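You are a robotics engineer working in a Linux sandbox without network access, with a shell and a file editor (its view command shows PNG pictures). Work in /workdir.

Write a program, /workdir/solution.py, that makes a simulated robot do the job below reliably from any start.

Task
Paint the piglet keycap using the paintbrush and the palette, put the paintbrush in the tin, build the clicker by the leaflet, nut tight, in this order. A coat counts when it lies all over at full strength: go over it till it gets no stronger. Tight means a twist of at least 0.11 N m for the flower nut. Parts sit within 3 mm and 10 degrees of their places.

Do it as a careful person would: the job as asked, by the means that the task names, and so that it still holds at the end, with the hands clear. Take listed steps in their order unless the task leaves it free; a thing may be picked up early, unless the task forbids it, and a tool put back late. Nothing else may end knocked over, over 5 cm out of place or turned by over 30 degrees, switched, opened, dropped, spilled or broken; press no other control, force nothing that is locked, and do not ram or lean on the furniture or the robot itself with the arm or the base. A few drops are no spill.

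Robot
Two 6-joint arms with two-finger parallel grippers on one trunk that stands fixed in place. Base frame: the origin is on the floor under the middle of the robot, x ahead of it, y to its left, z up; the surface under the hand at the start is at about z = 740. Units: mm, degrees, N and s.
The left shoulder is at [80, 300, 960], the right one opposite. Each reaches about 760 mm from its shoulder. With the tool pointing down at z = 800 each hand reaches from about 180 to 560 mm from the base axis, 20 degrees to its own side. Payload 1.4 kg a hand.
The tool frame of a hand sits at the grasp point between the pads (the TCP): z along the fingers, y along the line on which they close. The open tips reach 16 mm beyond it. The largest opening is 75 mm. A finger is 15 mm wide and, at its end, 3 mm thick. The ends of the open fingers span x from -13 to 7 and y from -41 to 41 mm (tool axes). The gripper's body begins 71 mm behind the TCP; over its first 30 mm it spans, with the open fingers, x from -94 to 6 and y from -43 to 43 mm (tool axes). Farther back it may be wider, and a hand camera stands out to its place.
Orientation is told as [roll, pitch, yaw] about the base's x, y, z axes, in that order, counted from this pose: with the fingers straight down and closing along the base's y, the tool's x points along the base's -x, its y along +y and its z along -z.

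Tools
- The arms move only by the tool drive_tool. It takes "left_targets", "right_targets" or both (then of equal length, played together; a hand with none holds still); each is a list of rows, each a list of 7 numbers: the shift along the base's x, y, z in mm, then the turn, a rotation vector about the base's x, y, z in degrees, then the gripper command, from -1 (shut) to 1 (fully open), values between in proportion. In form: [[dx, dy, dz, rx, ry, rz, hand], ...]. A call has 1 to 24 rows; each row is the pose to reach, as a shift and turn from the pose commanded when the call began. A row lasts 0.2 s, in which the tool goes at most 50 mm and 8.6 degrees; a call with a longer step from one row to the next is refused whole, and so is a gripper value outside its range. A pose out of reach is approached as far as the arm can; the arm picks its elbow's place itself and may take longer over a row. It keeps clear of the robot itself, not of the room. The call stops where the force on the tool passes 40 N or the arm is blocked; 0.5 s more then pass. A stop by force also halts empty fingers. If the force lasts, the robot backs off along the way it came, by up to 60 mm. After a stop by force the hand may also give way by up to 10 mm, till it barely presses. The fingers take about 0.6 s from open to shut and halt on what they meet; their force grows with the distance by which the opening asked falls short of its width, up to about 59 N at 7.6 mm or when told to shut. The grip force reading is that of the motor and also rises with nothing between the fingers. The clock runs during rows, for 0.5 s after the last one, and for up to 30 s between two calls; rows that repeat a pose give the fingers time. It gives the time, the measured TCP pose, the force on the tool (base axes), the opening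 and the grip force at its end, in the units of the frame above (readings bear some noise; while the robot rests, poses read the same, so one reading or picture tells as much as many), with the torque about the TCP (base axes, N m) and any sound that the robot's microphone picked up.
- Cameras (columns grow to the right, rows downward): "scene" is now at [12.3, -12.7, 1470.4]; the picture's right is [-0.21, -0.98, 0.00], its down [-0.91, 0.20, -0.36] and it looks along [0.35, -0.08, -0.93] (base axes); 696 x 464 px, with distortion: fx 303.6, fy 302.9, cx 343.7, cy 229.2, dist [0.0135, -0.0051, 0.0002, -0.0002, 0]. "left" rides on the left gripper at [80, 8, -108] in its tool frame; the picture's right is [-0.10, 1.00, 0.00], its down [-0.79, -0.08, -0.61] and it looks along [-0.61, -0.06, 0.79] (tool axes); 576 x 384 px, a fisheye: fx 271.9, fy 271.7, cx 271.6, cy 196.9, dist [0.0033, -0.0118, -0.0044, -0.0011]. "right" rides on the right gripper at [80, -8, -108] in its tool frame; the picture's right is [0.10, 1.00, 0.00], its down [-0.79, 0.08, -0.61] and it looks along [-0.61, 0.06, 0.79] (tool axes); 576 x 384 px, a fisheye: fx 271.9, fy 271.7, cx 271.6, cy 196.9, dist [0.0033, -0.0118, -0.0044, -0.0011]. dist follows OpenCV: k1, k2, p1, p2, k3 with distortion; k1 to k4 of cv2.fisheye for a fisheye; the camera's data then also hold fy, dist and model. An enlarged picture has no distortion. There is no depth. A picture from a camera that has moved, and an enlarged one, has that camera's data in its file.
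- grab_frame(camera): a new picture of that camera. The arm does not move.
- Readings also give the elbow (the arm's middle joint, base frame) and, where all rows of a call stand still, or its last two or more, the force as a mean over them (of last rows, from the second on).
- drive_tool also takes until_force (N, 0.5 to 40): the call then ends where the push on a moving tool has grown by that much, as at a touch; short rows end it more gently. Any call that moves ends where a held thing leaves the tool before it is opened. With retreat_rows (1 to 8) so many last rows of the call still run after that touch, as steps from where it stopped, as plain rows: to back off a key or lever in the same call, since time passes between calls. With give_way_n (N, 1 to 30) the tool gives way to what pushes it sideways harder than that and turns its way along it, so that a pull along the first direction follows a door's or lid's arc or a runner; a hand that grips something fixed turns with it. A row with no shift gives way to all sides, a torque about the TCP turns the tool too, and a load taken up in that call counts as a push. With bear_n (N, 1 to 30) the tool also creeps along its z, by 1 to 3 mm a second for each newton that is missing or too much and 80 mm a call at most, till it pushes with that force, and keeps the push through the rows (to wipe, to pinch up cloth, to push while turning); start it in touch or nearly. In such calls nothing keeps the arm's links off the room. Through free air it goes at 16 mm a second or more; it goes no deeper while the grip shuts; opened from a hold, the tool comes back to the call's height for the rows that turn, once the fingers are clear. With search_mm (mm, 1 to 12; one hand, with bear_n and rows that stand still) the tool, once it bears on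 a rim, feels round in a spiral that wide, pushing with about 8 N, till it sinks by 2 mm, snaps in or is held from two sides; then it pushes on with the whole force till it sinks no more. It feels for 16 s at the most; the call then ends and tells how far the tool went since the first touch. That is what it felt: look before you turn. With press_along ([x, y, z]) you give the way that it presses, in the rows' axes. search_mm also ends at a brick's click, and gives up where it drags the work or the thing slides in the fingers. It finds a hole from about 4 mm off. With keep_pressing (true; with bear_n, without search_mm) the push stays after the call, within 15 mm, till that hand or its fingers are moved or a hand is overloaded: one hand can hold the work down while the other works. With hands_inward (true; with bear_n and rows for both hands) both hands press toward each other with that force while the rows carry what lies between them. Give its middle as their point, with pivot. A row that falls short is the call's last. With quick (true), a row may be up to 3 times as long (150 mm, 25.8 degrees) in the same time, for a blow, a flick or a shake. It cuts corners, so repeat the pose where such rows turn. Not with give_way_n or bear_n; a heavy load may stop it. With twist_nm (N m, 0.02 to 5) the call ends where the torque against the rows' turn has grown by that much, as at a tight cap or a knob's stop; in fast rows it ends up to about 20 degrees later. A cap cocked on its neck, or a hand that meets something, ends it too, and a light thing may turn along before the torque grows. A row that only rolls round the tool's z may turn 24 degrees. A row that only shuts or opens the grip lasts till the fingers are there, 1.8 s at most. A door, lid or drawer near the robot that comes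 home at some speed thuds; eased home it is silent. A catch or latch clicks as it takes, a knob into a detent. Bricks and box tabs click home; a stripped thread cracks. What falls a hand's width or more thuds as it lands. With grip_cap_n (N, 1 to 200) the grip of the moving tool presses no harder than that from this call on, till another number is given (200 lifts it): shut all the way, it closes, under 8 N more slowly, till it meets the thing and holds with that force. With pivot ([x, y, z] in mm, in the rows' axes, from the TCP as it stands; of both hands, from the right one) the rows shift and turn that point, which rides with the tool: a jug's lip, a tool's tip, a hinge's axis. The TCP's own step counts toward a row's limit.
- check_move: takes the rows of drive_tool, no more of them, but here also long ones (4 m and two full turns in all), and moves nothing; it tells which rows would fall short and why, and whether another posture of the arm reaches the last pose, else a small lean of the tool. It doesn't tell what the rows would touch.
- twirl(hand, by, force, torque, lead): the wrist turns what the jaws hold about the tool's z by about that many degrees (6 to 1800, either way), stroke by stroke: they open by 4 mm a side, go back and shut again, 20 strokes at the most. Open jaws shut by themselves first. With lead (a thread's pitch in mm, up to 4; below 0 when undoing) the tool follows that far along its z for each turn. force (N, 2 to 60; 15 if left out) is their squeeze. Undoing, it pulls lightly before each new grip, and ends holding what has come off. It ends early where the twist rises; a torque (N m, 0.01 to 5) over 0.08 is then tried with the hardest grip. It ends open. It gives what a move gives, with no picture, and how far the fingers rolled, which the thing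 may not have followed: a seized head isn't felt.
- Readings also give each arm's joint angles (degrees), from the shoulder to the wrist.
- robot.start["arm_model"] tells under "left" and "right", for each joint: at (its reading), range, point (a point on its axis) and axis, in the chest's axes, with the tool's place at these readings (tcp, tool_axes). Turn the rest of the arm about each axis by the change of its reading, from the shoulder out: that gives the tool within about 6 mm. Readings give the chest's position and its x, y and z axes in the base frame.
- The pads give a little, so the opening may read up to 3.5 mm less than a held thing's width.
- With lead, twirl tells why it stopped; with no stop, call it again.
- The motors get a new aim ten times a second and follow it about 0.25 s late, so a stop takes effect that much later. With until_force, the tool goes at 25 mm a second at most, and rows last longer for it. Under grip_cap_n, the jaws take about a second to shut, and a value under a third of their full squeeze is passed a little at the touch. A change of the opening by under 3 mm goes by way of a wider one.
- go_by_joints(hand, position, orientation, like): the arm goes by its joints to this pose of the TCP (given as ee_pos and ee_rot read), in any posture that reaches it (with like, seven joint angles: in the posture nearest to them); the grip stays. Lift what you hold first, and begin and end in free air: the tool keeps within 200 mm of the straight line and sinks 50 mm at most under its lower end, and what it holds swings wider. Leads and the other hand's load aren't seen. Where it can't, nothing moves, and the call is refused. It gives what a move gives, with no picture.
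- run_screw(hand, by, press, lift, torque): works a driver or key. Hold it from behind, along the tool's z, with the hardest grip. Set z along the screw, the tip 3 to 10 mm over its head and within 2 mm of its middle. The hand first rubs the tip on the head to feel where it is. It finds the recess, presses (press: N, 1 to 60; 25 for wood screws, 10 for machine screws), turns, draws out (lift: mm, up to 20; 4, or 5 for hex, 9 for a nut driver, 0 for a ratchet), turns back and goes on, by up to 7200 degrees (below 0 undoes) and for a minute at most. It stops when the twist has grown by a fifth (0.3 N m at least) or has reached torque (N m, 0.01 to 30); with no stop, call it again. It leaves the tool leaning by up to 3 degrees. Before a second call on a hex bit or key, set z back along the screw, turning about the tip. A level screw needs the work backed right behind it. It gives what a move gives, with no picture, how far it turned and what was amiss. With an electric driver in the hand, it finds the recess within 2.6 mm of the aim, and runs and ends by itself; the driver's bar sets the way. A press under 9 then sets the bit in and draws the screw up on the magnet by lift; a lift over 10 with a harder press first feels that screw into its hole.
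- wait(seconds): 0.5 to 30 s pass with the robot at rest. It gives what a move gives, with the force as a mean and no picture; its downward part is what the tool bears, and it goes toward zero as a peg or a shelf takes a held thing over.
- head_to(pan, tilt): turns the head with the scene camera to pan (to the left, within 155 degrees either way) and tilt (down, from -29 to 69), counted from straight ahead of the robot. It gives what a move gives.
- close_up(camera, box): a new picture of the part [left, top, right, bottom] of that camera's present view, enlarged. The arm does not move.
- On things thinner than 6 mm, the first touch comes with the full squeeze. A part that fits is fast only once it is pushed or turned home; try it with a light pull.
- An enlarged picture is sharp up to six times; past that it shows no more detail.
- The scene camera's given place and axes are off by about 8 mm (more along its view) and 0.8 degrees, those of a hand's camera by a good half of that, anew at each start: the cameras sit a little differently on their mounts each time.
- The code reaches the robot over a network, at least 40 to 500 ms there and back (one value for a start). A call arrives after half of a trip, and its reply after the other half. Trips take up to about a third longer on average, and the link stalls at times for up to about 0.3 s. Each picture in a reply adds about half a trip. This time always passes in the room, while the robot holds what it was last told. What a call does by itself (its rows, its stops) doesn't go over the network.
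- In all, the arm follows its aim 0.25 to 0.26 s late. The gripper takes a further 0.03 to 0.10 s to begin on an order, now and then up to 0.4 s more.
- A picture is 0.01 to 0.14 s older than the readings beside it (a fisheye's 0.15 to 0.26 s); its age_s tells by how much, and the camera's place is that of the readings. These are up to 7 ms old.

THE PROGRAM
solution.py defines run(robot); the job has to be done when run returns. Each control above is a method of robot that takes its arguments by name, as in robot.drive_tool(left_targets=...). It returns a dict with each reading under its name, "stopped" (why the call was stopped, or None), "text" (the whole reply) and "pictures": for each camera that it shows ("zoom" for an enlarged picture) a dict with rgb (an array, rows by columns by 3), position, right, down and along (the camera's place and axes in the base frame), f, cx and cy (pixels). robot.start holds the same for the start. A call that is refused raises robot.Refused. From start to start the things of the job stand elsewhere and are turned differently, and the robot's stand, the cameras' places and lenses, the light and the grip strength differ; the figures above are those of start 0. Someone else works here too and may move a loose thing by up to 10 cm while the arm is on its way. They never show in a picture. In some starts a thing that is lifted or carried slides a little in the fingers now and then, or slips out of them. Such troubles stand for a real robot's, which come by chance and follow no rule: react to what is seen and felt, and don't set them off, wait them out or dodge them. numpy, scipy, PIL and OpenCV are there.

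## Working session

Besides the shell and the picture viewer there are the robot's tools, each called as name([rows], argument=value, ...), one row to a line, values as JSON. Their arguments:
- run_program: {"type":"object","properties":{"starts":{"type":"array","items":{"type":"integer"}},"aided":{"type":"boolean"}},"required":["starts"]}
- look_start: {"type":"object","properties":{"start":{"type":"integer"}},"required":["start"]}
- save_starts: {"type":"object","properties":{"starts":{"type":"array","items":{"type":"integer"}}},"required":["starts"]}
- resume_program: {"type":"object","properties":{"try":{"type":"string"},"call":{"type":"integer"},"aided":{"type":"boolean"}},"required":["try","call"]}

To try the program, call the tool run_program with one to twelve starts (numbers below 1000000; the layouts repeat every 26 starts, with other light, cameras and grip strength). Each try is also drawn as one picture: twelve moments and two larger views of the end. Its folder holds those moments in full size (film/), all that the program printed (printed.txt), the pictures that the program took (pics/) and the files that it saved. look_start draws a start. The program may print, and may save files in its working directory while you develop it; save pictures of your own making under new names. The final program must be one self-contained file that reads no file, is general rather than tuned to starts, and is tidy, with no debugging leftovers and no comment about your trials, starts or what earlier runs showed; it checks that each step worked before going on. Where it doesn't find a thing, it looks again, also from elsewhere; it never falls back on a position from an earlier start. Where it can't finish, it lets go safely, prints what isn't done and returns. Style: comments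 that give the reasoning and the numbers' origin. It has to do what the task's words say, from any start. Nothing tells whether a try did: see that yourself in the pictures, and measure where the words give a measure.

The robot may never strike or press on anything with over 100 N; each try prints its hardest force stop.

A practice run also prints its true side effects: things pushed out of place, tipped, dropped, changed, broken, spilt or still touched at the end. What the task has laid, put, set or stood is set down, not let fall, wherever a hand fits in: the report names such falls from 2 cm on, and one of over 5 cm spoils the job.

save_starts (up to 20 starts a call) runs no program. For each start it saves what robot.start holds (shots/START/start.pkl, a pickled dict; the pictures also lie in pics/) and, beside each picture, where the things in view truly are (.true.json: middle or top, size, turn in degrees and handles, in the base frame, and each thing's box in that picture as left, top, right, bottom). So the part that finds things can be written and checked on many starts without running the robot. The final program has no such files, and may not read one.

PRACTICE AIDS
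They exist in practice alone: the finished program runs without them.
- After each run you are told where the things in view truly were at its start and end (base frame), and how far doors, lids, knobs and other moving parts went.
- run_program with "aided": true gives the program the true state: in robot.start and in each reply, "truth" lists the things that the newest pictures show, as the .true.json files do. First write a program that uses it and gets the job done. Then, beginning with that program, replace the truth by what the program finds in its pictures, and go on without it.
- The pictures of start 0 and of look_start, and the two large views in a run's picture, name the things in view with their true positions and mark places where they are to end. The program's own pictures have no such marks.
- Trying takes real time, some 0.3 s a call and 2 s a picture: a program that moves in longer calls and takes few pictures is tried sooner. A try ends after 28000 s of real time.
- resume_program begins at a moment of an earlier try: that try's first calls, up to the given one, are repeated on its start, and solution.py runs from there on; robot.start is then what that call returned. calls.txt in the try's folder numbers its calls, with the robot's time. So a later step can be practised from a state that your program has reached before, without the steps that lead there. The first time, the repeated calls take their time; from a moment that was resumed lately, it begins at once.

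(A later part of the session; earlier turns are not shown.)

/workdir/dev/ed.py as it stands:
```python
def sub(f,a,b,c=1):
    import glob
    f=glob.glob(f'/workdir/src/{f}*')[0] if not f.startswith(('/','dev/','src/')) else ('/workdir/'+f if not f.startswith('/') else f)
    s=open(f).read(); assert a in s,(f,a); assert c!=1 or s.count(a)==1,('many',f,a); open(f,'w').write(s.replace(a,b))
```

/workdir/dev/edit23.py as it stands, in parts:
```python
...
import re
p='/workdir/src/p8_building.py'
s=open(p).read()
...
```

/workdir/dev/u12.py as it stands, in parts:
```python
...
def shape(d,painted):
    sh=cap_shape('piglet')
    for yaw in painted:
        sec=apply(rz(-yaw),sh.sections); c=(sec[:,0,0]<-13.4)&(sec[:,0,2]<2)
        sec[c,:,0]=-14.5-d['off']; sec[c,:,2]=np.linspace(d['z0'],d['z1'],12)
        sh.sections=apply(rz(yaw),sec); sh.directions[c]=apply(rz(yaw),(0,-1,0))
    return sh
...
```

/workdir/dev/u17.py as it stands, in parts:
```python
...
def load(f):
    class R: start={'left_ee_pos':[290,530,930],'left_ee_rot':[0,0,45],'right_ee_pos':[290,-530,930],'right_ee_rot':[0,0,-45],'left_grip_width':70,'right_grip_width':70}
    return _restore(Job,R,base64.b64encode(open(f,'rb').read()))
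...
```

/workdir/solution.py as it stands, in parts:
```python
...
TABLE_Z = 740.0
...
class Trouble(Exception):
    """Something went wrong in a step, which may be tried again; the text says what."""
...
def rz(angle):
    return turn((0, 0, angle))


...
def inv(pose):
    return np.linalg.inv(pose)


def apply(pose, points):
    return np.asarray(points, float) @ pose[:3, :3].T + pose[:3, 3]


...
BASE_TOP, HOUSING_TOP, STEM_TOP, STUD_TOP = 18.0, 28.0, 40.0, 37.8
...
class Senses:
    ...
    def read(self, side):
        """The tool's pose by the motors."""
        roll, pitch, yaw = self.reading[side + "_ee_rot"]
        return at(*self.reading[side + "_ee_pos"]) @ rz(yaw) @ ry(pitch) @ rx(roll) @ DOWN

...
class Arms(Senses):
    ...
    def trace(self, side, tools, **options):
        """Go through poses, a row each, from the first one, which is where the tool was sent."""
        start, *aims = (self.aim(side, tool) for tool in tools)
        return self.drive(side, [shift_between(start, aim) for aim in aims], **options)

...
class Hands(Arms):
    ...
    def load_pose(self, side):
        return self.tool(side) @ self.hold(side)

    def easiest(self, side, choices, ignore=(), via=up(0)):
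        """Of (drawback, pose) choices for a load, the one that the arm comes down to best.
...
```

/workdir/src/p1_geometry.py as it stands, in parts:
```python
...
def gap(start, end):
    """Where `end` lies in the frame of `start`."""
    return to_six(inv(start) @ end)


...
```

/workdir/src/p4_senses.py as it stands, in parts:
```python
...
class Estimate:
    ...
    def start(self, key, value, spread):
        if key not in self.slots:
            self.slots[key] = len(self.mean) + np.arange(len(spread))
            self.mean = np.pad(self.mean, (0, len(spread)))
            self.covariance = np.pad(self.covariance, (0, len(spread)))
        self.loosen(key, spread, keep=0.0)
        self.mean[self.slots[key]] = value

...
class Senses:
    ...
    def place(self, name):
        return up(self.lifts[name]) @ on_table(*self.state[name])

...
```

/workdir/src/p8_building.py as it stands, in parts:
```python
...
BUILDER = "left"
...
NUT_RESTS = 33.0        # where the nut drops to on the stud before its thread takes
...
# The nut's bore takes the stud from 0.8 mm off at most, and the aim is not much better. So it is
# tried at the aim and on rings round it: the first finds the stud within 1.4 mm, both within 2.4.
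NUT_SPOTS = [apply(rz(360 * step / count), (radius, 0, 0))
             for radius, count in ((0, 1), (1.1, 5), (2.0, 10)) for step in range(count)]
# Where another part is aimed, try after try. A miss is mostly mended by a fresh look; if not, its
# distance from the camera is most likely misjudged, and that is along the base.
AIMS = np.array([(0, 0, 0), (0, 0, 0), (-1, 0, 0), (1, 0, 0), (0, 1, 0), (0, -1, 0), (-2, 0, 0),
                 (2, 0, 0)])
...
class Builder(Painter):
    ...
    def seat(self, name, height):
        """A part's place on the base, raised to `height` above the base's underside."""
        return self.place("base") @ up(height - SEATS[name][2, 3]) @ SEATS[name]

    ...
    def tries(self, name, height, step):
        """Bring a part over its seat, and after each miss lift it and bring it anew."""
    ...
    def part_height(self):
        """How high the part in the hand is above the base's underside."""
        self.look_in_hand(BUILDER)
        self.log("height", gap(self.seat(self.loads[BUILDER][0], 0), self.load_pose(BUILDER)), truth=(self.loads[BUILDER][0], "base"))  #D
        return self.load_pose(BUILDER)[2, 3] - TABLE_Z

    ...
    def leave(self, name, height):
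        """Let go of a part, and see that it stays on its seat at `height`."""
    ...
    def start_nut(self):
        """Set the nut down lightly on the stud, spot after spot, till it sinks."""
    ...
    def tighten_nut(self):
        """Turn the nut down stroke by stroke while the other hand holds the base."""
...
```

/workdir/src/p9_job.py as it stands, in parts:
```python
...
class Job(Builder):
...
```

View /workdir/view/b.png

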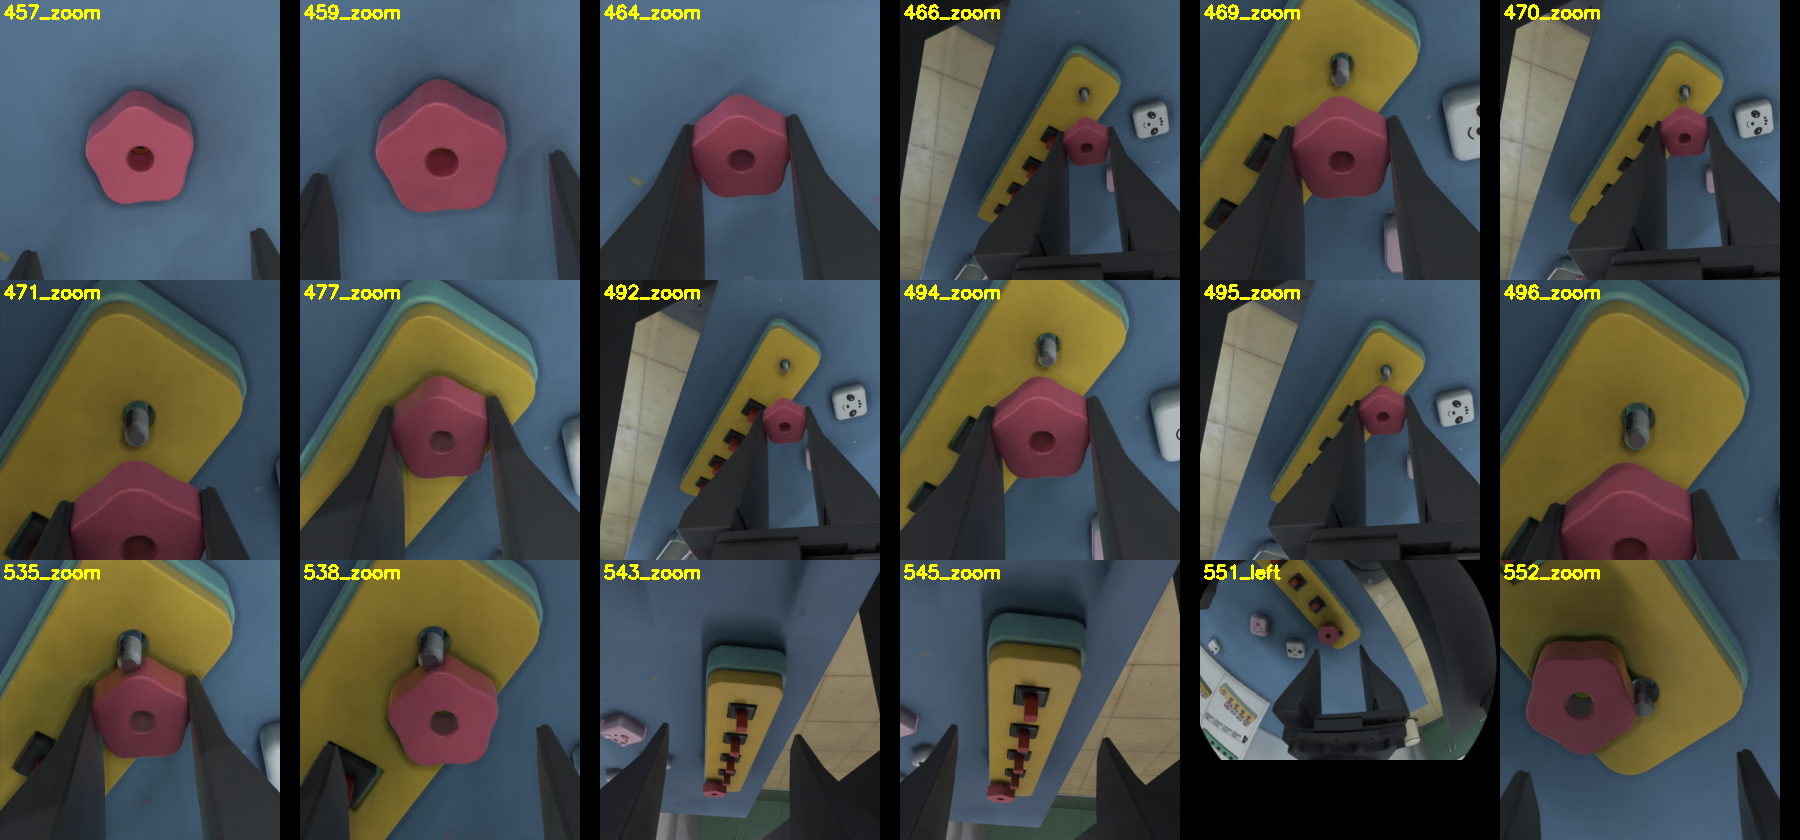

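```bash
cd /workdir; python3 - <<'EOF'
import cv2,json,numpy as np
d='runs/084_start304/pics/'
# stud foot (hole in the cover) in the 300x280 tiles
pts={'469_zoom':(1340-1200,62),'471_zoom':(139,414-280),'494_zoom':(1046-900,343-280),'496_zoom':(1637-1500,416-280),'535_zoom':(133,643-560),'538_zoom':(433-300,640-560)}
for n,(u,v) in pts.items():
    im=cv2.imread(d+n+'.png'); h,w=im.shape[:2]; s=min(300/w,280/h); j=json.load(open(d+n+'.json'))
    r=np.array(j['along'])+np.array(j['right'])*(u/s-j['cx'])/j['f']+np.array(j['down'])*(v/s-j['cy'])/j['f']
    p=np.array(j['position']); t=(766-p[2])/r[2]; print(n,p,(p+t*r).round(1))
j=json.load(open(d+'477_zoom.json')); print(j)
EOF
grep -n "def confirm" -A32 solution.py; grep -n "def look_at\b" -A40 solution.py; grep -n "def look_at(" -A40 solution.py | head -60
```

```text
469_zoom [227.1 145.2 938.7] [260.1  69.9 766. ]
471_zoom [227.1 145.2 938.7] [260.8  70.2 766. ]
494_zoom [221.7 150.5 934.5] [255.2  78.2 766. ]
496_zoom [221.7 150.5 934.5] [255.5  78.6 766. ]
535_zoom [224.3 150.1 894.2] [249.7  87.9 766. ]
538_zoom [223.2 151.6 926.3] [248.6  87.9 766. ]
{'position': [227.9, 145.2, 900.0], 'right': [0.8919, 0.452, -0.0109], 'down': [0.3625, -0.7006, 0.6146], 'along': [0.2702, -0.5522, -0.7887], 'f': 1111.7, 'cx': 311.4, 'cy': 374.0, 'age_s': 0.247}
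1419:    def confirm(self, side, name):
1420-        """Look at a thing with a hand's camera before acting on its place."""
1421-        before = self.place(name)
1422-        if not self.look_at(side, name) and self.look_for(side, [name], before[:2, 3], (140, 140)):
1423-            self.lost.add(name)
1424-        if name in self.lost or norm(gap(before, self.place(name))) > 15:
1425-            if name in ("base", "cover"):       # from so near, its place may be a switch out
1426-                self.lost.add(name)
1427-            self.failed.clear()
1428-            raise Trouble(f"the {name} is not where it was")
1429-
1430-    def approach(self, side, tool):
1431-        """Travel, after sending the other arm away if it is near."""
1432-        other = other_side(side)
1433-        if norm(self.tool(other)[:2, 3] - tool[:2, 3]) < 350:
1434-            self.park(other)
1435-        self.travel(side, tool)
1436-
1437-    def come_down(self, side, name, pose, opening):
1438-        """Lower the tool to a pose in a thing's frame, looking at the thing on the way."""
1439-        def tool(height):
1440-            return up(height) @ self.place(name) @ pose
1441-
1442-        close = self.kinds[name].size[2] + 8 - apply(pose, finger_solids(opening)[0])[:, 2].min()
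1443-        self.open_to(side, opening)
1444-        self.approach(side, tool(max(close, 50)))
1445-        self.confirm(side, name)
1446-        self.move(side, tool(close), 10.0)
1447-        self.confirm(side, name)
1448-        self.settle(side, tool(close), 1.2)
1449-        self.move(side, tool(0), 4.0)
1450-
1451-    def grip(self, side, name, grasp):
935:    def look_at(self, eye, name):
936-        """Look at a thing where it is thought to be; whether it is there."""
937-        kind = self.kinds[name]
938-        self.allow_for_travel(eye)
939-        self.state.loosen(name, (0.4, 0.4, 0.3))
940-        guess, spread = self.expect(eye, name)
941-        reach = np.clip(2.5 * spread[:3].max(), 3, 6)
942-        view = self.picture(eye, apply(guess, kind.corners()), 6 + 2 * min(spread[:3].max(), 12))
943-        guess = inv(self.camera(eye, view)) @ self.place(name)
944-        fits = (Fit(view, kind.shape, guess @ at(x, y, 0), 3 * spread + (2, 2, 1, 0.5, 0.5, 3),
945-                    reach, self.screens(eye))
946-                for x, y in ((0, 0), (0, -8), (0, 8), (-9, 0), (9, 0)))
947-        fit = next(fits)
948-        if name == "base" and (fit.share < kind.share or spread[0] > 3):
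949-            # The work on it may have dragged it beyond one fit's reach. A search is less sure,
950-            # since the base looks the same a switch farther on where neither of its ends shows.
951-            other = max(fits, key=lambda fit: fit.share)
952-            fit = other if other.share > fit.share + 0.1 else fit
953-        if name == "brush" and (end := ferrule_ends(view, fit.pose)[0]) is not None:
954-            slide = apply(inv(fit.pose), end)[0] - FERRULE[0, 0]
955-            fit = Fit(view, kind.shape, fit.pose @ at(slide, 0, 0), (1, 3, 3, 0.5, 1, 3), 1,
956-                      self.screens(eye))
957-        if fit.share >= kind.share and fit.count >= 30:
958-            if name not in CAPS or read_face(view, fit.pose)[:2] == (name, 0):
959-                return self.take_in(eye, name, fit)
960-        return False
961-
962-    def look_for(self, eye, names, middle=TABLE_MIDDLE, half=TABLE_HALF, wide=None):
963-        """Search a part of the table for a thing, or for several caps; those not found."""
964-        missing, kind = list(names), self.kinds[names[0]]
965-        wide = wide or self.picture(eye)
966-        self.allow_for_travel(eye)
967-        for lift in kind.lifts:
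968-            for place in search(wide, self.camera(eye, wide), kind, middle, half,
969-                                4 + 3 * len(names), lift):
970-                if any(self.covers(other, place) for other in self.lifts if other not in missing
971-                       and self.kinds[other].is_long and missing != ["brush"]):
972-                    continue
973-                guess = inv(self.camera(eye)) @ place
974-                _, covariance = self.state.doubt(lambda: gap(self.camera(eye) @ guess, place),
975-                                                 self.errors(eye))
935:    def look_at(self, eye, name):
936-        """Look at a thing where it is thought to be; whether it is there."""
937-        kind = self.kinds[name]
938-        self.allow_for_travel(eye)
939-        self.state.loosen(name, (0.4, 0.4, 0.3))
940-        guess, spread = self.expect(eye, name)
941-        reach = np.clip(2.5 * spread[:3].max(), 3, 6)
942-        view = self.picture(eye, apply(guess, kind.corners()), 6 + 2 * min(spread[:3].max(), 12))
943-        guess = inv(self.camera(eye, view)) @ self.place(name)
944-        fits = (Fit(view, kind.shape, guess @ at(x, y, 0), 3 * spread + (2, 2, 1, 0.5, 0.5, 3),
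945-                    reach, self.screens(eye))
946-                for x, y in ((0, 0), (0, -8), (0, 8), (-9, 0), (9, 0)))
947-        fit = next(fits)
948-        if name == "base" and (fit.share < kind.share or spread[0] > 3):
949-            # The work on it may have dragged it beyond one fit's reach. A search is less sure,
950-            # since the base looks the same a switch farther on where neither of its ends shows.
951-            other = max(fits, key=lambda fit: fit.share)
952-            fit = other if other.share > fit.share + 0.1 else fit
953-        if name == "brush" and (end := ferrule_ends(view, fit.pose)[0]) is not None:
954-            slide = apply(inv(fit.pose), end)[0] - FERRULE[0, 0]
955-            fit = Fit(view, kind.shape, fit.pose @ at(slide, 0, 0), (1, 3, 3, 0.5, 1, 3), 1,
956-                      self.screens(eye))
957-        if fit.share >= kind.share and fit.count >= 30:
958-            if name not in CAPS or read_face(view, fit.pose)[:2] == (name, 0):
959-                return self.take_in(eye, name, fit)
960-        return False
961-
962-    def look_for(self, eye, names, middle=TABLE_MIDDLE, half=TABLE_HALF, wide=None):
963-        """Search a part of the table for a thing, or for several caps; those not found."""
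964-        missing, kind = list(names), self.kinds[names[0]]
965-        wide = wide or self.picture(eye)
966-        self.allow_for_travel(eye)
967-        for lift in kind.lifts:
968-            for place in search(wide, self.camera(eye, wide), kind, middle, half,
969-                                4 + 3 * len(names), lift):
970-                if any(self.covers(other, place) for other in self.lifts if other not in missing
971-                       and self.kinds[other].is_long and missing != ["brush"]):
972-                    continue
973-                guess = inv(self.camera(eye)) @ place
974-                _, covariance = self.state.doubt(lambda: gap(self.camera(eye) @ guess, place),
975-                                                 self.errors(eye))
```

```bash
cd /workdir; grep -n "def start_nut" -A36 src/p8*; grep -n "def locate" -A45 solution.py; cat dev/u40.py | head -30
```

```text
243:    def start_nut(self):
244-        """Set the nut down lightly on the stud, spot after spot, till it sinks."""
245-        tool = self.bring("nut", STUD_TOP + 4)
246-        sent, down = tool(STUD_TOP + 4), np.linspace(STUD_TOP + 4, NUT_RESTS - 3, 10)
247-        drift = np.zeros(3)     # how far the soft arm comes down beside its aim
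248-        # Let go of on the stud's top, the nut would topple, and heights may be 2 mm out. So it
249-        # must come down by three quarters of the way, from there as known or as felt.
250-        sunk = STUD_TOP - 0.75 * (STUD_TOP - NUT_RESTS)
251-        for spot in NUT_SPOTS if self.nut_has_missed else NUT_SPOTS[:6]:    # first a fresh look
252-            high, aside = sent[2, 3] - tool(0)[2, 3], at(*(spot - drift))
253-            tools = [aside @ tool(height) for height in np.r_[np.arange(high, down[0], -3), down,
254-                                                              down[-1]]]
255-            self.trace(BUILDER, [sent] + tools)
256-            self.log("peck", aside[:2, 3], self.load_pose(BUILDER)[:3, 3] - self.seat("nut", 0)[:3, 3])  #D
257-            height = self.load_pose(BUILDER)[2, 3] - TABLE_Z
258-            if height < sunk and self.part_height() < sunk:
259-                self.leave("nut", NUT_RESTS)
260-                return
261-            sunk = max(sunk, height - 0.75 * (STUD_TOP - NUT_RESTS))
262-            drift[:2] += 0.5 * (self.load_pose(BUILDER) - self.seat("nut", 0))[:2, 3] - spot[:2] / 2
263-            sent = aside @ tool(STUD_TOP + 14)
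264-            self.trace(BUILDER, [tools[-1], aside @ tool(STUD_TOP + 5), sent])
265-        if self.nut_has_missed:
266-            self.doubt_base()
267-        self.nut_has_missed = True
268-        raise Trouble("the nut has missed the stud")
269-
270-    def tighten_nut(self):
271-        """Turn the nut down stroke by stroke while the other hand holds the base."""
272-        self.locate("base")
273-        if self.nut_plan(self.place("base"))[1] is None:
274-            self.site_base()
275-        _, side, first, last, grasp = self.nut_plan(self.place("base"))
276-        if side is None:
277-            raise Trouble("the hands have no room to turn the nut")
278-        self.log("nut plan", side, first, last, tuple(grasp))  #D
279-        self.park(side)
1402:    def locate(self, name):
1403-        """If a thing is lost, search for it from the head, and then from either hand."""
1404-        if name in self.lifts and name not in self.lost:
1405-            return
1406-        for side in SIDE:
1407-            self.park(side)
1408-        missing = self.look_for("scene", [name])
1409-        for y, x in itertools.product((120, -120, 340, -340), (310, 480)):
1410-            side = "left" if y > 0 else "right"
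1411-            for tool in self.vantages(side, (x, y, TABLE_Z), 130)[:1] if missing else ():
1412-                self.park(other_side(side))
1413-                self.travel(side, tool)
1414-                missing = self.look_for(side, [name], np.array([x, y]), (170, 170))
1415-        if missing:
1416-            raise Trouble(f"the {name} is nowhere to be seen")
1417-        self.lost.discard(name)
1418-
1419-    def confirm(self, side, name):
1420-        """Look at a thing with a hand's camera before acting on its place."""
1421-        before = self.place(name)
1422-        if not self.look_at(side, name) and self.look_for(side, [name], before[:2, 3], (140, 140)):
1423-            self.lost.add(name)
1424-        if name in self.lost or norm(gap(before, self.place(name))) > 15:
1425-            if name in ("base", "cover"):       # from so near, its place may be a switch out
1426-                self.lost.add(name)
1427-            self.failed.clear()
1428-            raise Trouble(f"the {name} is not where it was")
1429-
1430-    def approach(self, side, tool):
1431-        """Travel, after sending the other arm away if it is near."""
1432-        other = other_side(side)
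1433-        if norm(self.tool(other)[:2, 3] - tool[:2, 3]) < 350:
1434-            self.park(other)
1435-        self.travel(side, tool)
1436-
1437-    def come_down(self, side, name, pose, opening):
1438-        """Lower the tool to a pose in a thing's frame, looking at the thing on the way."""
1439-        def tool(height):
1440-            return up(height) @ self.place(name) @ pose
1441-
1442-        close = self.kinds[name].size[2] + 8 - apply(pose, finger_solids(opening)[0])[:, 2].min()
1443-        self.open_to(side, opening)
1444-        self.approach(side, tool(max(close, 50)))
1445-        self.confirm(side, name)
1446-        self.move(side, tool(close), 10.0)
1447-        self.confirm(side, name)
import re,glob,sys
for f in sorted(sum((glob.glob(f'/workdir/runs/{p}/log.txt') for p in sys.argv[1:]),[])):
    on=False; lean=None; stud=[]; pk=[]; hs=[]
    for l in open(f):
        if 'STEP' in l: on='put the nut on' in l
        if not on: continue
        num=lambda s:[float(x) for x in re.findall(r'-?\d+\.?\d*',s)]
        if 'at grasp left nut' in l: lean=num(l.split('nut')[1])[3:6]
        if '] stud' in l: stud.append(' '.join(l.split()[3:5]))
        if '] peck' in l: pk.append(num(l.split('peck')[1])[4])
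        if '] height' in l: hs.append(num(l.split('height')[1])[2])
    if pk: print(f.split('/')[-2],lean,stud,pk,hs)
```

```bash
cd /workdir; python3 dev/u40.py '07*' '08*' | cut -c1-200 | tail -30; grep -n "def tries" -B2 -A12 src/p8*; grep -n "nut_has_missed\|AIMS\|NUT_SPOTS\|self.tries" src/*; grep -n "^def gap" -A8 solution.py; grep -n "^STUD_TOP\|STUD_TOP =" solution.py; grep -n "STEP" runs/082_start273/log.txt | cut -c1-100; ls runs/082_start273/keep*; cat dev/build.py
```

```text
070_start213 [0.0, 0.0, -36.0] ['0.86 25', '0.74 20'] [36.96, 36.92, 37.17, 36.87, 36.91, 37.03, 37.05, 36.96, 36.99, 37.23, 37.04, 37.16, 37.3, 37.05, 37.03, 37.13, 36.94, 37.25, 37.31, 36.87, 37.03,
072_start222 [-18.83, 25.91, 70.26] ['0.00 0'] [35.55, 36.05, 35.31] [35.12]
072_start226 [0.0, 0.0, -36.0] ['0.33 9'] [32.59] [32.56]
073_start222 [0.0, 0.0, 36.0] ['0.96 25'] [37.65, 37.82, 37.91, 33.08] [33.23]
073_start234 [0.0, 0.0, -72.0] ['1.00 27', '0.93 25'] [33.22, 32.23, 36.77, 36.97, 36.88, 36.67, 36.87, 36.84, 36.76, 36.66, 36.76, 36.66, 36.76, 31.83] [31.98]
073_start237 [0.0, -30.0, 0.0] ['0.88 29', '0.70 23'] [37.07, 37.16, 37.11, 37.0, 37.13, 36.9, 36.86, 32.25, 32.61, 32.55, 34.29, 37.25, 37.17, 37.07, 37.26, 36.98, 36.05, 37.16, 32.35] [32.22]
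073_start240 [0.0, 0.0, -108.0] ['1.00 27'] [37.14, 32.53] [32.56]
073_start241 [0.0, 0.0, -36.0] ['0.93 25'] [36.75, 36.86, 36.76, 36.56, 36.16, 32.37] [32.6]
073_start243 [0.0, 0.0, 36.0] ['1.00 26'] [36.63, 32.36] [32.57]
073_start251 [0.0, 0.0, -36.0] ['1.00 28', '0.96 27'] [35.22, 33.1, 37.78, 32.91, 33.01, 32.98, 37.18, 37.27, 37.15, 37.35, 37.37, 37.46, 37.45, 37.55, 37.24, 37.53, 37.27, 37.05, 37.33, 37.35, 37.44,
073_start257 [0.0, 0.0, -36.0] ['0.93 25'] [36.57, 32.49] [32.69]
080_start1023 [0.0, 0.0, 36.0] ['0.88 23'] [33.37] [33.52]
080_start1048 [0.0, 0.0, -72.0] ['1.00 28'] [31.96] [31.98]
080_start1063 [0.0, 0.0, -36.0] ['0.96 25'] [32.94] [33.28]
080_start1071 [0.0, 0.0, -36.0] ['1.00 28'] [31.94] [32.04]
080_start1077 [0.0, 0.0, -36.0] ['1.00 27'] [32.09] [32.18]
080_start257 [0.0, 0.0, -36.0] ['1.00 27'] [32.84] [32.96]
080_start273 [0.0, 0.0, 36.0] ['1.00 27'] [38.36, 33.88] [34.15]
082_start1071 [0.0, 0.0, -36.0] ['0.96 26'] [32.02] [32.24]
082_start257 [0.0, 0.0, -36.0] ['1.00 26'] [33.39] [33.41]
082_start273 [0.0, 0.0, 108.0] ['1.00 16'] [33.73] [33.66]
082_start276 [0.0, 0.0, -36.0] ['0.96 26'] [32.46] [32.65]
162-        return tool
163-
164:    def tries(self, name, height, step):
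165-        """Bring a part over its seat, and after each miss lift it and bring it anew."""
166-        drift = np.zeros(3)     # the soft arm comes down beside its aim, much alike each time
167-        for spot in step * AIMS:
168-            yield self.bring(name, height, at(*(spot - drift)))
169-            drift[:2] += 0.6 * (gap(self.seat(name, 0), self.load_pose(BUILDER))[:2] - spot[:2])
170-            self.rise(BUILDER, 50, 5.0)
171-        self.doubt_base()
172-
173-    def doubt_base(self):
174-        """After many misses, have the whole base looked at afresh from the head."""
175-        self.note_place("base", self.place("base"))
176-        self.lost.add("base")
src/p8_building.py:18:NUT_SPOTS = [apply(rz(360 * step / count), (radius, 0, 0))
src/p8_building.py:22:AIMS = np.array([(0, 0, 0), (0, 0, 0), (-1, 0, 0), (1, 0, 0), (0, 1, 0), (0, -1, 0), (-2, 0, 0),
src/p8_building.py:43:        self.nut_has_missed = False
src/p8_building.py:167:        for spot in step * AIMS:
src/p8_building.py:219:        for tool in self.tries("cover", STEM_TOP + 3, 1.6):
src/p8_building.py:251:        for spot in NUT_SPOTS if self.nut_has_missed else NUT_SPOTS[:6]:    # first a fresh look
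src/p8_building.py:265:        if self.nut_has_missed:
src/p8_building.py:267:        self.nut_has_missed = True
src/p8_building.py:338:        for count, tool in enumerate(self.tries(name, hover, 2.7)):
84:def gap(start, end):
85-    """Where `end` lies in the frame of `start`."""
86-    return to_six(inv(start) @ end)
87-
88-
89-def shift_between(start, end):
90-    """The shift and turn in the base's axes, as drive_tool takes them."""
91-    return np.r_[end[:3, 3] - start[:3, 3], to_six(end @ inv(start))[3:]]
92-
272:BASE_TOP, HOUSING_TOP, STEM_TOP, STUD_TOP = 18.0, 28.0, 40.0, 37.8
1:[0 0] STEP look over the table 
37:[14 4] STEP calibrate the left arm 
74:[32 31] STEP calibrate the right arm 
109:[48 53] STEP paint the piglet's first wall 
388:[240 425] STEP paint the piglet's second wall 
596:[379 695] STEP paint the piglet's third wall 
836:[540 1007] STEP paint the piglet's fourth wall 
1064:[693 1304] STEP put the brush in the tin 
1088:[703 1319] STEP lay the piglet down 
1109:[710 1330] STEP make room to build 
1146:[730 1366] STEP put the cover on 
1198:[757 1409] STEP put the nut on 
1247:[783 1452] STEP tighten the nut 
1448:[899 1740] STEP click the hen on 
1493:[925 1787] STEP click the cow on 
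1553:[964 1857] STEP click the panda on 
1589:[984 1888] STEP click the piglet on 
1625:[1005 1921] STEP take the hands away 
runs/082_start273/keep_0.pkl
runs/082_start273/keep_1.pkl
runs/082_start273/keep_10.pkl
runs/082_start273/keep_11.pkl
runs/082_start273/keep_12.pkl
runs/082_start273/keep_13.pkl
runs/082_start273/keep_14.pkl
runs/082_start273/keep_15.pkl
runs/082_start273/keep_16.pkl
runs/082_start273/keep_17.pkl
runs/082_start273/keep_2.pkl
runs/082_start273/keep_3.pkl
runs/082_start273/keep_4.pkl
runs/082_start273/keep_5.pkl
runs/082_start273/keep_6.pkl
runs/082_start273/keep_7.pkl
runs/082_start273/keep_8.pkl
runs/082_start273/keep_9.pkl
"""python3 dev/build.py [experiment.py [keep.pkl]] | final | dev"""
import sys,glob,re,base64
src=''.join(open(f).read() for f in sorted(glob.glob('/workdir/src/p*.py')))
try: src=src.replace('HEADER\n',open('/workdir/src/header.txt').read())
except FileNotFoundError: pass
a=sys.argv[1:]
if a and a[0]=='final':
    src=''.join(l for l in src.splitlines(True) if not l.rstrip().endswith('#D'))
else:
    src+=open('/workdir/dev/shim.py').read()
    if a and a[0]=='dev': src+='KEEP_SIGHTS=False\n'
    elif a and a[0]!='full': src+=open(a[0]).read()
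    if len(a)>1: src+='\nBLOB=%r\n'%base64.b64encode(open(a[1],'rb').read()).decode()
compile(src,'solution.py','exec')
open('/workdir/solution.py','w').write(src); print(len(src.splitlines()),'lines')
```

```bash
cd /workdir; grep -n "def bring" -A38 src/p8*; grep -n "    def rise" -A12 solution.py; grep -n "    def settle" -A16 solution.py; grep -n "    def trace" -A22 solution.py; ls -d runs/07* | tr '\n' ' '
```

```text
126:    def bring(self, name, height, offset=up(0)):
127-        """Hold a part at `height` and `offset` from its seat, after looking past it at the base.
128-
129-        Gives the tool's pose as a function of the part's height.
130-        """
131-        def tool(height, aside=0):
132-            return self.carrying(BUILDER, self.seat(name, height) @ at(0, aside, 0) @ offset)
133-
134-        self.locate("base")
135-        if self.site_score(self.place("base")) == -np.inf:
136-            for side in list(self.loads):
137-                self.put_aside(side)
138-            self.site_base()
139-        self.fetch(name, self.seat_scores(name, self.place("base")))
140-        if name == "nut":
141-            seat = self.seat(name, height)
142-            offset = inv(seat) @ self.easiest(
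143-                BUILDER, [(abs(inverse(BUILDER, self.carrying(BUILDER, seat @ rz(yaw)))[5]) / 20,
144-                           seat @ rz(yaw)) for yaw in range(0, 360, 15)], ("base",))
145-        # The cover hides the base from straight above.
146-        room = self.room(BUILDER, None, ("base",), (name, self.hold(BUILDER)), alone=True)
147-        asides = [aside for aside in (45, -45) if name == "cover"
148-                  and room.ease(tool(height + 14, aside)) > 0]
149-        # The nut hides the stud's top from less than 30 mm above it.
150-        near = height + (28 if name == "nut" else 7)
151-        for aside in asides or (0,):
152-            self.approach(BUILDER, tool(near + 7, aside))
153-            self.confirm(BUILDER, "base")
154-        self.move(BUILDER, tool(near))
155-        self.look_in_hand(BUILDER)
156-        if name != "cover":
157-            self.confirm(BUILDER, "base")
158-        if name == "nut":
159-            self.aim_at_stud()
160-        self.settle(BUILDER, tool(height), 0.6)
161-        self.log("hover", name, gap(self.seat(name, 0), self.load_pose(BUILDER)), truth=(name, "base"))  #D
162-        return tool
163-
164-    def tries(self, name, height, step):
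1173:    def rise(self, side, height, step=12.0):
1174-        self.shift(side, np.r_[0, 0, height, 0, 0, 0], step)
1175-
1176-    def shift(self, side, shift, step=20.0, rest=2, **options):
1177-        """Go in a straight line, `step` mm a row, and rest for the arm to catch up."""
1178-        count = int(np.clip(max(norm(shift[:3]) / step, norm(shift[3:]) / 6) + 1, 1, 24 - rest))
1179-        shares = np.minimum(np.arange(1, count + rest + 1) / count, 1)
1180-        return self.drive(side, shares[:, None] * shift, **options)
1181-
1182-    def move(self, side, tool, step=20.0, **options):
1183-        return self.shift(side, self.shift_to(side, tool), step, **options)
1184-
1185-    def settle(self, side, tool, within=1.0, tries=5):
1185:    def settle(self, side, tool, within=1.0, tries=5):
1186-        """Bring the tool to a pose within so many mm sideways and twice that in height.
1187-
1188-        The joints stick and then jump by millimetres, but they lag alike each time they come
1189-        down the same way. So each correction is made in a hop of 10 mm.
1190-        """
1191-        for attempt in range(tries):
1192-            shift = self.shift_to(side, tool)
1193-            miss = max(norm(shift[:2]), abs(shift[2]) / 2, 1.5 * norm(shift[3:]))
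1194-            if miss < within and attempt:
1195-                return
1196-            if miss > 10:
1197-                self.shift(side, shift, 10.0)
1198-                continue
1199-            share = 1.0 if miss > 1.5 else 0.7
1200-            self.drive(side, [share * shift + (0, 0, hop, 0, 0, 0)
1201-                              for hop in (10, 10, 7.5, 5, 2.5, 0, 0)])
1168:    def trace(self, side, tools, **options):
1169-        """Go through poses, a row each, from the first one, which is where the tool was sent."""
1170-        start, *aims = (self.aim(side, tool) for tool in tools)
1171-        return self.drive(side, [shift_between(start, aim) for aim in aims], **options)
1172-
1173-    def rise(self, side, height, step=12.0):
1174-        self.shift(side, np.r_[0, 0, height, 0, 0, 0], step)
1175-
1176-    def shift(self, side, shift, step=20.0, rest=2, **options):
1177-        """Go in a straight line, `step` mm a row, and rest for the arm to catch up."""
1178-        count = int(np.clip(max(norm(shift[:3]) / step, norm(shift[3:]) / 6) + 1, 1, 24 - rest))
1179-        shares = np.minimum(np.arange(1, count + rest + 1) / count, 1)
1180-        return self.drive(side, shares[:, None] * shift, **options)
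1181-
1182-    def move(self, side, tool, step=20.0, **options):
1183-        return self.shift(side, self.shift_to(side, tool), step, **options)
1184-
1185-    def settle(self, side, tool, within=1.0, tries=5):
1186-        """Bring the tool to a pose within so many mm sideways and twice that in height.
1187-
1188-        The joints stick and then jump by millimetres, but they lag alike each time they come
1189-        down the same way. So each correction is made in a hop of 10 mm.
1190-        """
runs/070_start213 runs/071_start222 runs/071_start223 runs/071_start224 runs/071_start225 runs/071_start226 runs/071_start227 runs/071_start228 runs/071_start229 runs/071_start230 runs/071_start231 runs/071_start232 runs/071_start233 runs/072_start222 runs/072_start226 runs/073_start222 runs/073_start234 runs/073_start237 runs/073_start240 runs/073_start241 runs/073_start243 runs/073_start251 runs/073_start257 runs/074_start260 runs/074_start261 runs/074_start262 runs/074_start263 runs/074_start264 runs/074_start265 runs/074_start266 runs/074_start267 runs/074_start268 runs/074_start269 runs/074_start270 runs/074_start274 runs/075_start271 runs/075_start272 runs/075_start273 runs/075_start275 runs/075_start276 runs/075_start277 runs/075_start278 runs/075_start279 runs/075_start280 runs/075_start281 runs/075_start282 runs/075_start283 
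```

```bash
cd /workdir/dev; cat > edit31.py <<'EOF'
from ed import sub
sub('p8','''# tried at the aim and on rings round it: the first finds the stud within 1.4 mm, both within 2.4.
NUT_SPOTS = [apply(rz(360 * step / count), (radius, 0, 0))
             for radius, count in ((0, 1), (1.1, 5), (2.0, 10)) for step in range(count)]
''','''# tried at the aim and on rings round it: the first finds the stud within 1.4 mm, both within 2.4.
# The aim gets a second try once the height of the stud's top has been felt.
NUT_SPOTS = [apply(rz(360 * step / count), (radius, 0, 0))
             for radius, count in ((0, 1), (1.1, 5), (0, 1), (2.0, 10)) for step in range(count)]
''')
sub('p8','''        self.nut_has_missed = False
''','')
sub('p8','''            offset = inv(seat) @ self.easiest(''','''            offset = offset @ inv(seat) @ self.easiest(''')
sub('p8','''    def tries(self, name, height, step):
        """Bring a part over its seat, and after each miss lift it and bring it anew."""
        drift = np.zeros(3)     # the soft arm comes down beside its aim, much alike each time
        for spot in step * AIMS:
''','''    def tries(self, name, height, spots):
        """Bring a part over its seat, and anew after each miss, which may drag the base along."""
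        drift = np.zeros(3)     # the soft arm comes down beside its aim, much alike each time
        for spot in spots:
''')
sub('p8','''        self.doubt_base()

    def doubt_base(self):
        """After many misses, have the whole base looked at afresh from the head."""
''','''        # After so many misses, have the whole base looked at afresh from the head.
''')
sub('p8','self.tries("cover", STEM_TOP + 3, 1.6)','self.tries("cover", STEM_TOP + 3, 1.6 * AIMS)')
sub('p8','self.tries(name, hover, 2.7)','self.tries(name, hover, 2.7 * AIMS)')
s=open('/workdir/src/p8_building.py').read()
a=s.index('    def start_nut(self):'); b=s.index('    def tighten_nut(self):')
s=s[:a]+'''    def start_nut(self):
        """Set the nut down lightly on the stud, spot after spot, till it sinks."""
        hover, low = STUD_TOP + 4, NUT_RESTS - 3
        # Let go of on the stud's top, the nut would topple, and heights may be 2 mm out. So it
        # must come down by three quarters of the way, from there as known or as felt.
        depth = 0.75 * (STUD_TOP - NUT_RESTS)
        sunk = STUD_TOP - depth
        for tool in self.tries("nut", hover, NUT_SPOTS):
            self.trace(BUILDER, [tool(height)
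                                 for height in np.r_[hover, np.linspace(hover, low, 10), low]])
            self.log("peck", np.zeros(2), self.load_pose(BUILDER)[:3, 3] - self.seat("nut", 0)[:3, 3])  #D
            height = self.load_pose(BUILDER)[2, 3] - TABLE_Z
            if height < sunk and self.part_height() < sunk:
                self.leave("nut", NUT_RESTS)
                return
            sunk = max(sunk, height - depth)
        raise Trouble("the nut has missed the stud")

'''+s[b:]
open('/workdir/src/p8_building.py','w').write(s)
EOF
PYTHONPATH=.:$PYTHONPATH python3 edit31.py; cd ..; diff -r src src_bak_1330; tail -40 runs/073_start234/solution.py | cut -c1-160; grep -n "def part_height" -A6 src/p8*
```

```text
diff -r src/p8_building.py src_bak_1330/p8_building.py
18d17
< # The aim gets a second try once the height of the stud's top has been felt.
20c19
<              for radius, count in ((0, 1), (1.1, 5), (0, 1), (2.0, 10)) for step in range(count)]
---
>              for radius, count in ((0, 1), (1.1, 5), (2.0, 10)) for step in range(count)]
43a43
>         self.nut_has_missed = False
142c142
<             offset = offset @ inv(seat) @ self.easiest(
---
>             offset = inv(seat) @ self.easiest(
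164,165c164,165
<     def tries(self, name, height, spots):
<         """Bring a part over its seat, and anew after each miss, which may drag the base along."""
---
>     def tries(self, name, height, step):
>         """Bring a part over its seat, and after each miss lift it and bring it anew."""
167c167
<         for spot in spots:
---
>         for spot in step * AIMS:
171c171,174
<         # After so many misses, have the whole base looked at afresh from the head.
---
>         self.doubt_base()
> 
>     def doubt_base(self):
>         """After many misses, have the whole base looked at afresh from the head."""
216c219
<         for tool in self.tries("cover", STEM_TOP + 3, 1.6 * AIMS):
---
>         for tool in self.tries("cover", STEM_TOP + 3, 1.6):
242c245,247
<         hover, low = STUD_TOP + 4, NUT_RESTS - 3
---
>         tool = self.bring("nut", STUD_TOP + 4)
>         sent, down = tool(STUD_TOP + 4), np.linspace(STUD_TOP + 4, NUT_RESTS - 3, 10)
>         drift = np.zeros(3)     # how far the soft arm comes down beside its aim
245,250c250,256
<         depth = 0.75 * (STUD_TOP - NUT_RESTS)
<         sunk = STUD_TOP - depth
<         for tool in self.tries("nut", hover, NUT_SPOTS):
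<             self.trace(BUILDER, [tool(height)
<                                  for height in np.r_[hover, np.linspace(hover, low, 10), low]])
<             self.log("peck", np.zeros(2), self.load_pose(BUILDER)[:3, 3] - self.seat("nut", 0)[:3, 3])  #D
---
>         sunk = STUD_TOP - 0.75 * (STUD_TOP - NUT_RESTS)
>         for spot in NUT_SPOTS if self.nut_has_missed else NUT_SPOTS[:6]:    # first a fresh look
>             high, aside = sent[2, 3] - tool(0)[2, 3], at(*(spot - drift))
>             tools = [aside @ tool(height) for height in np.r_[np.arange(high, down[0], -3), down,
>                                                               down[-1]]]
>             self.trace(BUILDER, [sent] + tools)
>             self.log("peck", aside[:2, 3], self.load_pose(BUILDER)[:3, 3] - self.seat("nut", 0)[:3, 3])  #D
255c261,267
<             sunk = max(sunk, height - depth)
---
>             sunk = max(sunk, height - 0.75 * (STUD_TOP - NUT_RESTS))
>             drift[:2] += 0.5 * (self.load_pose(BUILDER) - self.seat("nut", 0))[:2, 3] - spot[:2] / 2
>             sent = aside @ tool(STUD_TOP + 14)
>             self.trace(BUILDER, [tools[-1], aside @ tool(STUD_TOP + 5), sent])
>         if self.nut_has_missed:
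>             self.doubt_base()
>         self.nut_has_missed = True
326c338
<         for count, tool in enumerate(self.tries(name, hover, 2.7 * AIMS)):
---
>         for count, tool in enumerate(self.tries(name, hover, 2.7)):
                    _w('   >',name[:5],h[0],len(rows),np.round(rows[-1],1).tolist(),opts or '','=>',r[h+'_ee_pos'],r[h+'_ee_rot'],'F',r[h+'_force'],'T',r[h+'_ft
                extra=[l for l in r['text'].split('\n') if l and not l.startswith(('clock','left_','right_','chest','head pan'))]
                if extra and (opts or name!='drive_tool' or r['stopped'] or 'reach' in r['text'] or 'sound' in r['text'] or 'hear' in r['text']): _w('   text:',
            return r
        return f
def _truth(job,*names):
    for n in names or job.lifts:
        t=_G.truth.get(_TN.get(n,n))
        if t: _w('  truth',n,t['centre'],t.get('yaw'),t.get('tilt'),t.get('foot_top_z'),'| est',job.state[n] if n in job.lifts else '')
def _keep(job,tag):
    d={k:v for k,v in job.__dict__.items() if k not in('robot','reading')}
    def plain(x):
        if isinstance(x,(Estimate,View,Kind,Shape)): return ('@',type(x).__name__,{k:plain(v) for k,v in x.__dict__.items() if k!='rgb'})
        if isinstance(x,dict): return {k:plain(v) for k,v in x.items()}
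        if isinstance(x,Grasp): return ('#',tuple(x))
        return x
    d['kinds']={k:v for k,v in d['kinds'].items() if KINDS.get(k) is not v}
    pickle.dump(plain(d),open(f'keep_{tag}.pkl','wb')); _w('KEEP',tag,'call',_G.calls)
def _restore(cls,robot,blob):
    def rich(x):
        if isinstance(x,tuple) and len(x)==3 and isinstance(x[0],str) and x[0]=='@':
            o=object.__new__(globals()[x[1]]); o.__dict__.update({k:rich(v) for k,v in x[2].items()}); return o
        if isinstance(x,dict): return {k:rich(v) for k,v in x.items()}
        if isinstance(x,tuple) and len(x)==2 and isinstance(x[0],str) and x[0]=='#': return Grasp(*x[1])
        return x
    job=object.__new__(cls); job.__dict__.update(rich(pickle.loads(base64.b64decode(blob)))); job.kinds={**KINDS,**job.kinds}
    job.robot=robot; job.reading=robot.start
    if 'left_ee_pos' not in job.reading: job.call('wait',seconds=0.5)
    return job
_real_run=globals().get('run')
def run(robot):
    r=_Robot(robot); t=time.time()
    try:
        (globals().get('experiment') or _real_run)(r)
    except Exception:
        _w(traceback.format_exc()); print(traceback.format_exc()[-600:])
    finally:
        _w('END real',time.time()-t)
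        if KEEP_SIGHTS: pickle.dump(_G.sights,open('sights.pkl','wb'))
KEEP_SIGHTS=True
175:    def part_height(self):
176-        """How high the part in the hand is above the base's underside."""
177-        self.look_in_hand(BUILDER)
178-        self.log("height", gap(self.seat(self.loads[BUILDER][0], 0), self.load_pose(BUILDER)), truth=(self.loads[BUILDER][0], "base"))  #D
179-        return self.load_pose(BUILDER)[2, 3] - TABLE_Z
180-
181-    def find_part(self, side, name, guess):
```

```bash
cd /workdir; cat > dev/x48.py <<'EOF'
KEEP_SIGHTS=False
TRIES=2
def _start_nut(self):
    mode=int(abs(self.robot.start['left_ee_pos'][0])*10)%3
    hb,aim=[(2.5,(0,0,0)),(0,(1.3,0,0)),(2.5,(-0.9,1.0,0))][mode]
    print('mode',mode)
    hover, low = STUD_TOP + 4, NUT_RESTS - 3
    depth = 0.75 * (STUD_TOP - NUT_RESTS)
    sunk = STUD_TOP - depth - hb
    for tool in self.tries("nut", hover, [s+np.array(aim) for s in NUT_SPOTS]):
        self.trace(BUILDER, [tool(height) for height in np.r_[hover, np.linspace(hover, low, 10), low]])
        height = self.load_pose(BUILDER)[2, 3] - TABLE_Z
        print('peck',gap(self.seat("nut",0),self.load_pose(BUILDER))[:3].round(1),round(sunk,1),self.place('base')[:2,3].round(0))
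        if height < sunk and self.part_height() < sunk:
            self.leave("nut", NUT_RESTS)
            return
        sunk = max(sunk, height - depth)
    raise Trouble("the nut has missed the stud")
Builder.start_nut=_start_nut
_steps=Job.steps
Job.steps=lambda self:[s for s in _steps(self) if s[0].startswith(('look','calib','make room','put the cover','put the nut','take the hands'))]
EOF
python3 dev/build.py dev/x48.py
```

```text
2515 lines
```

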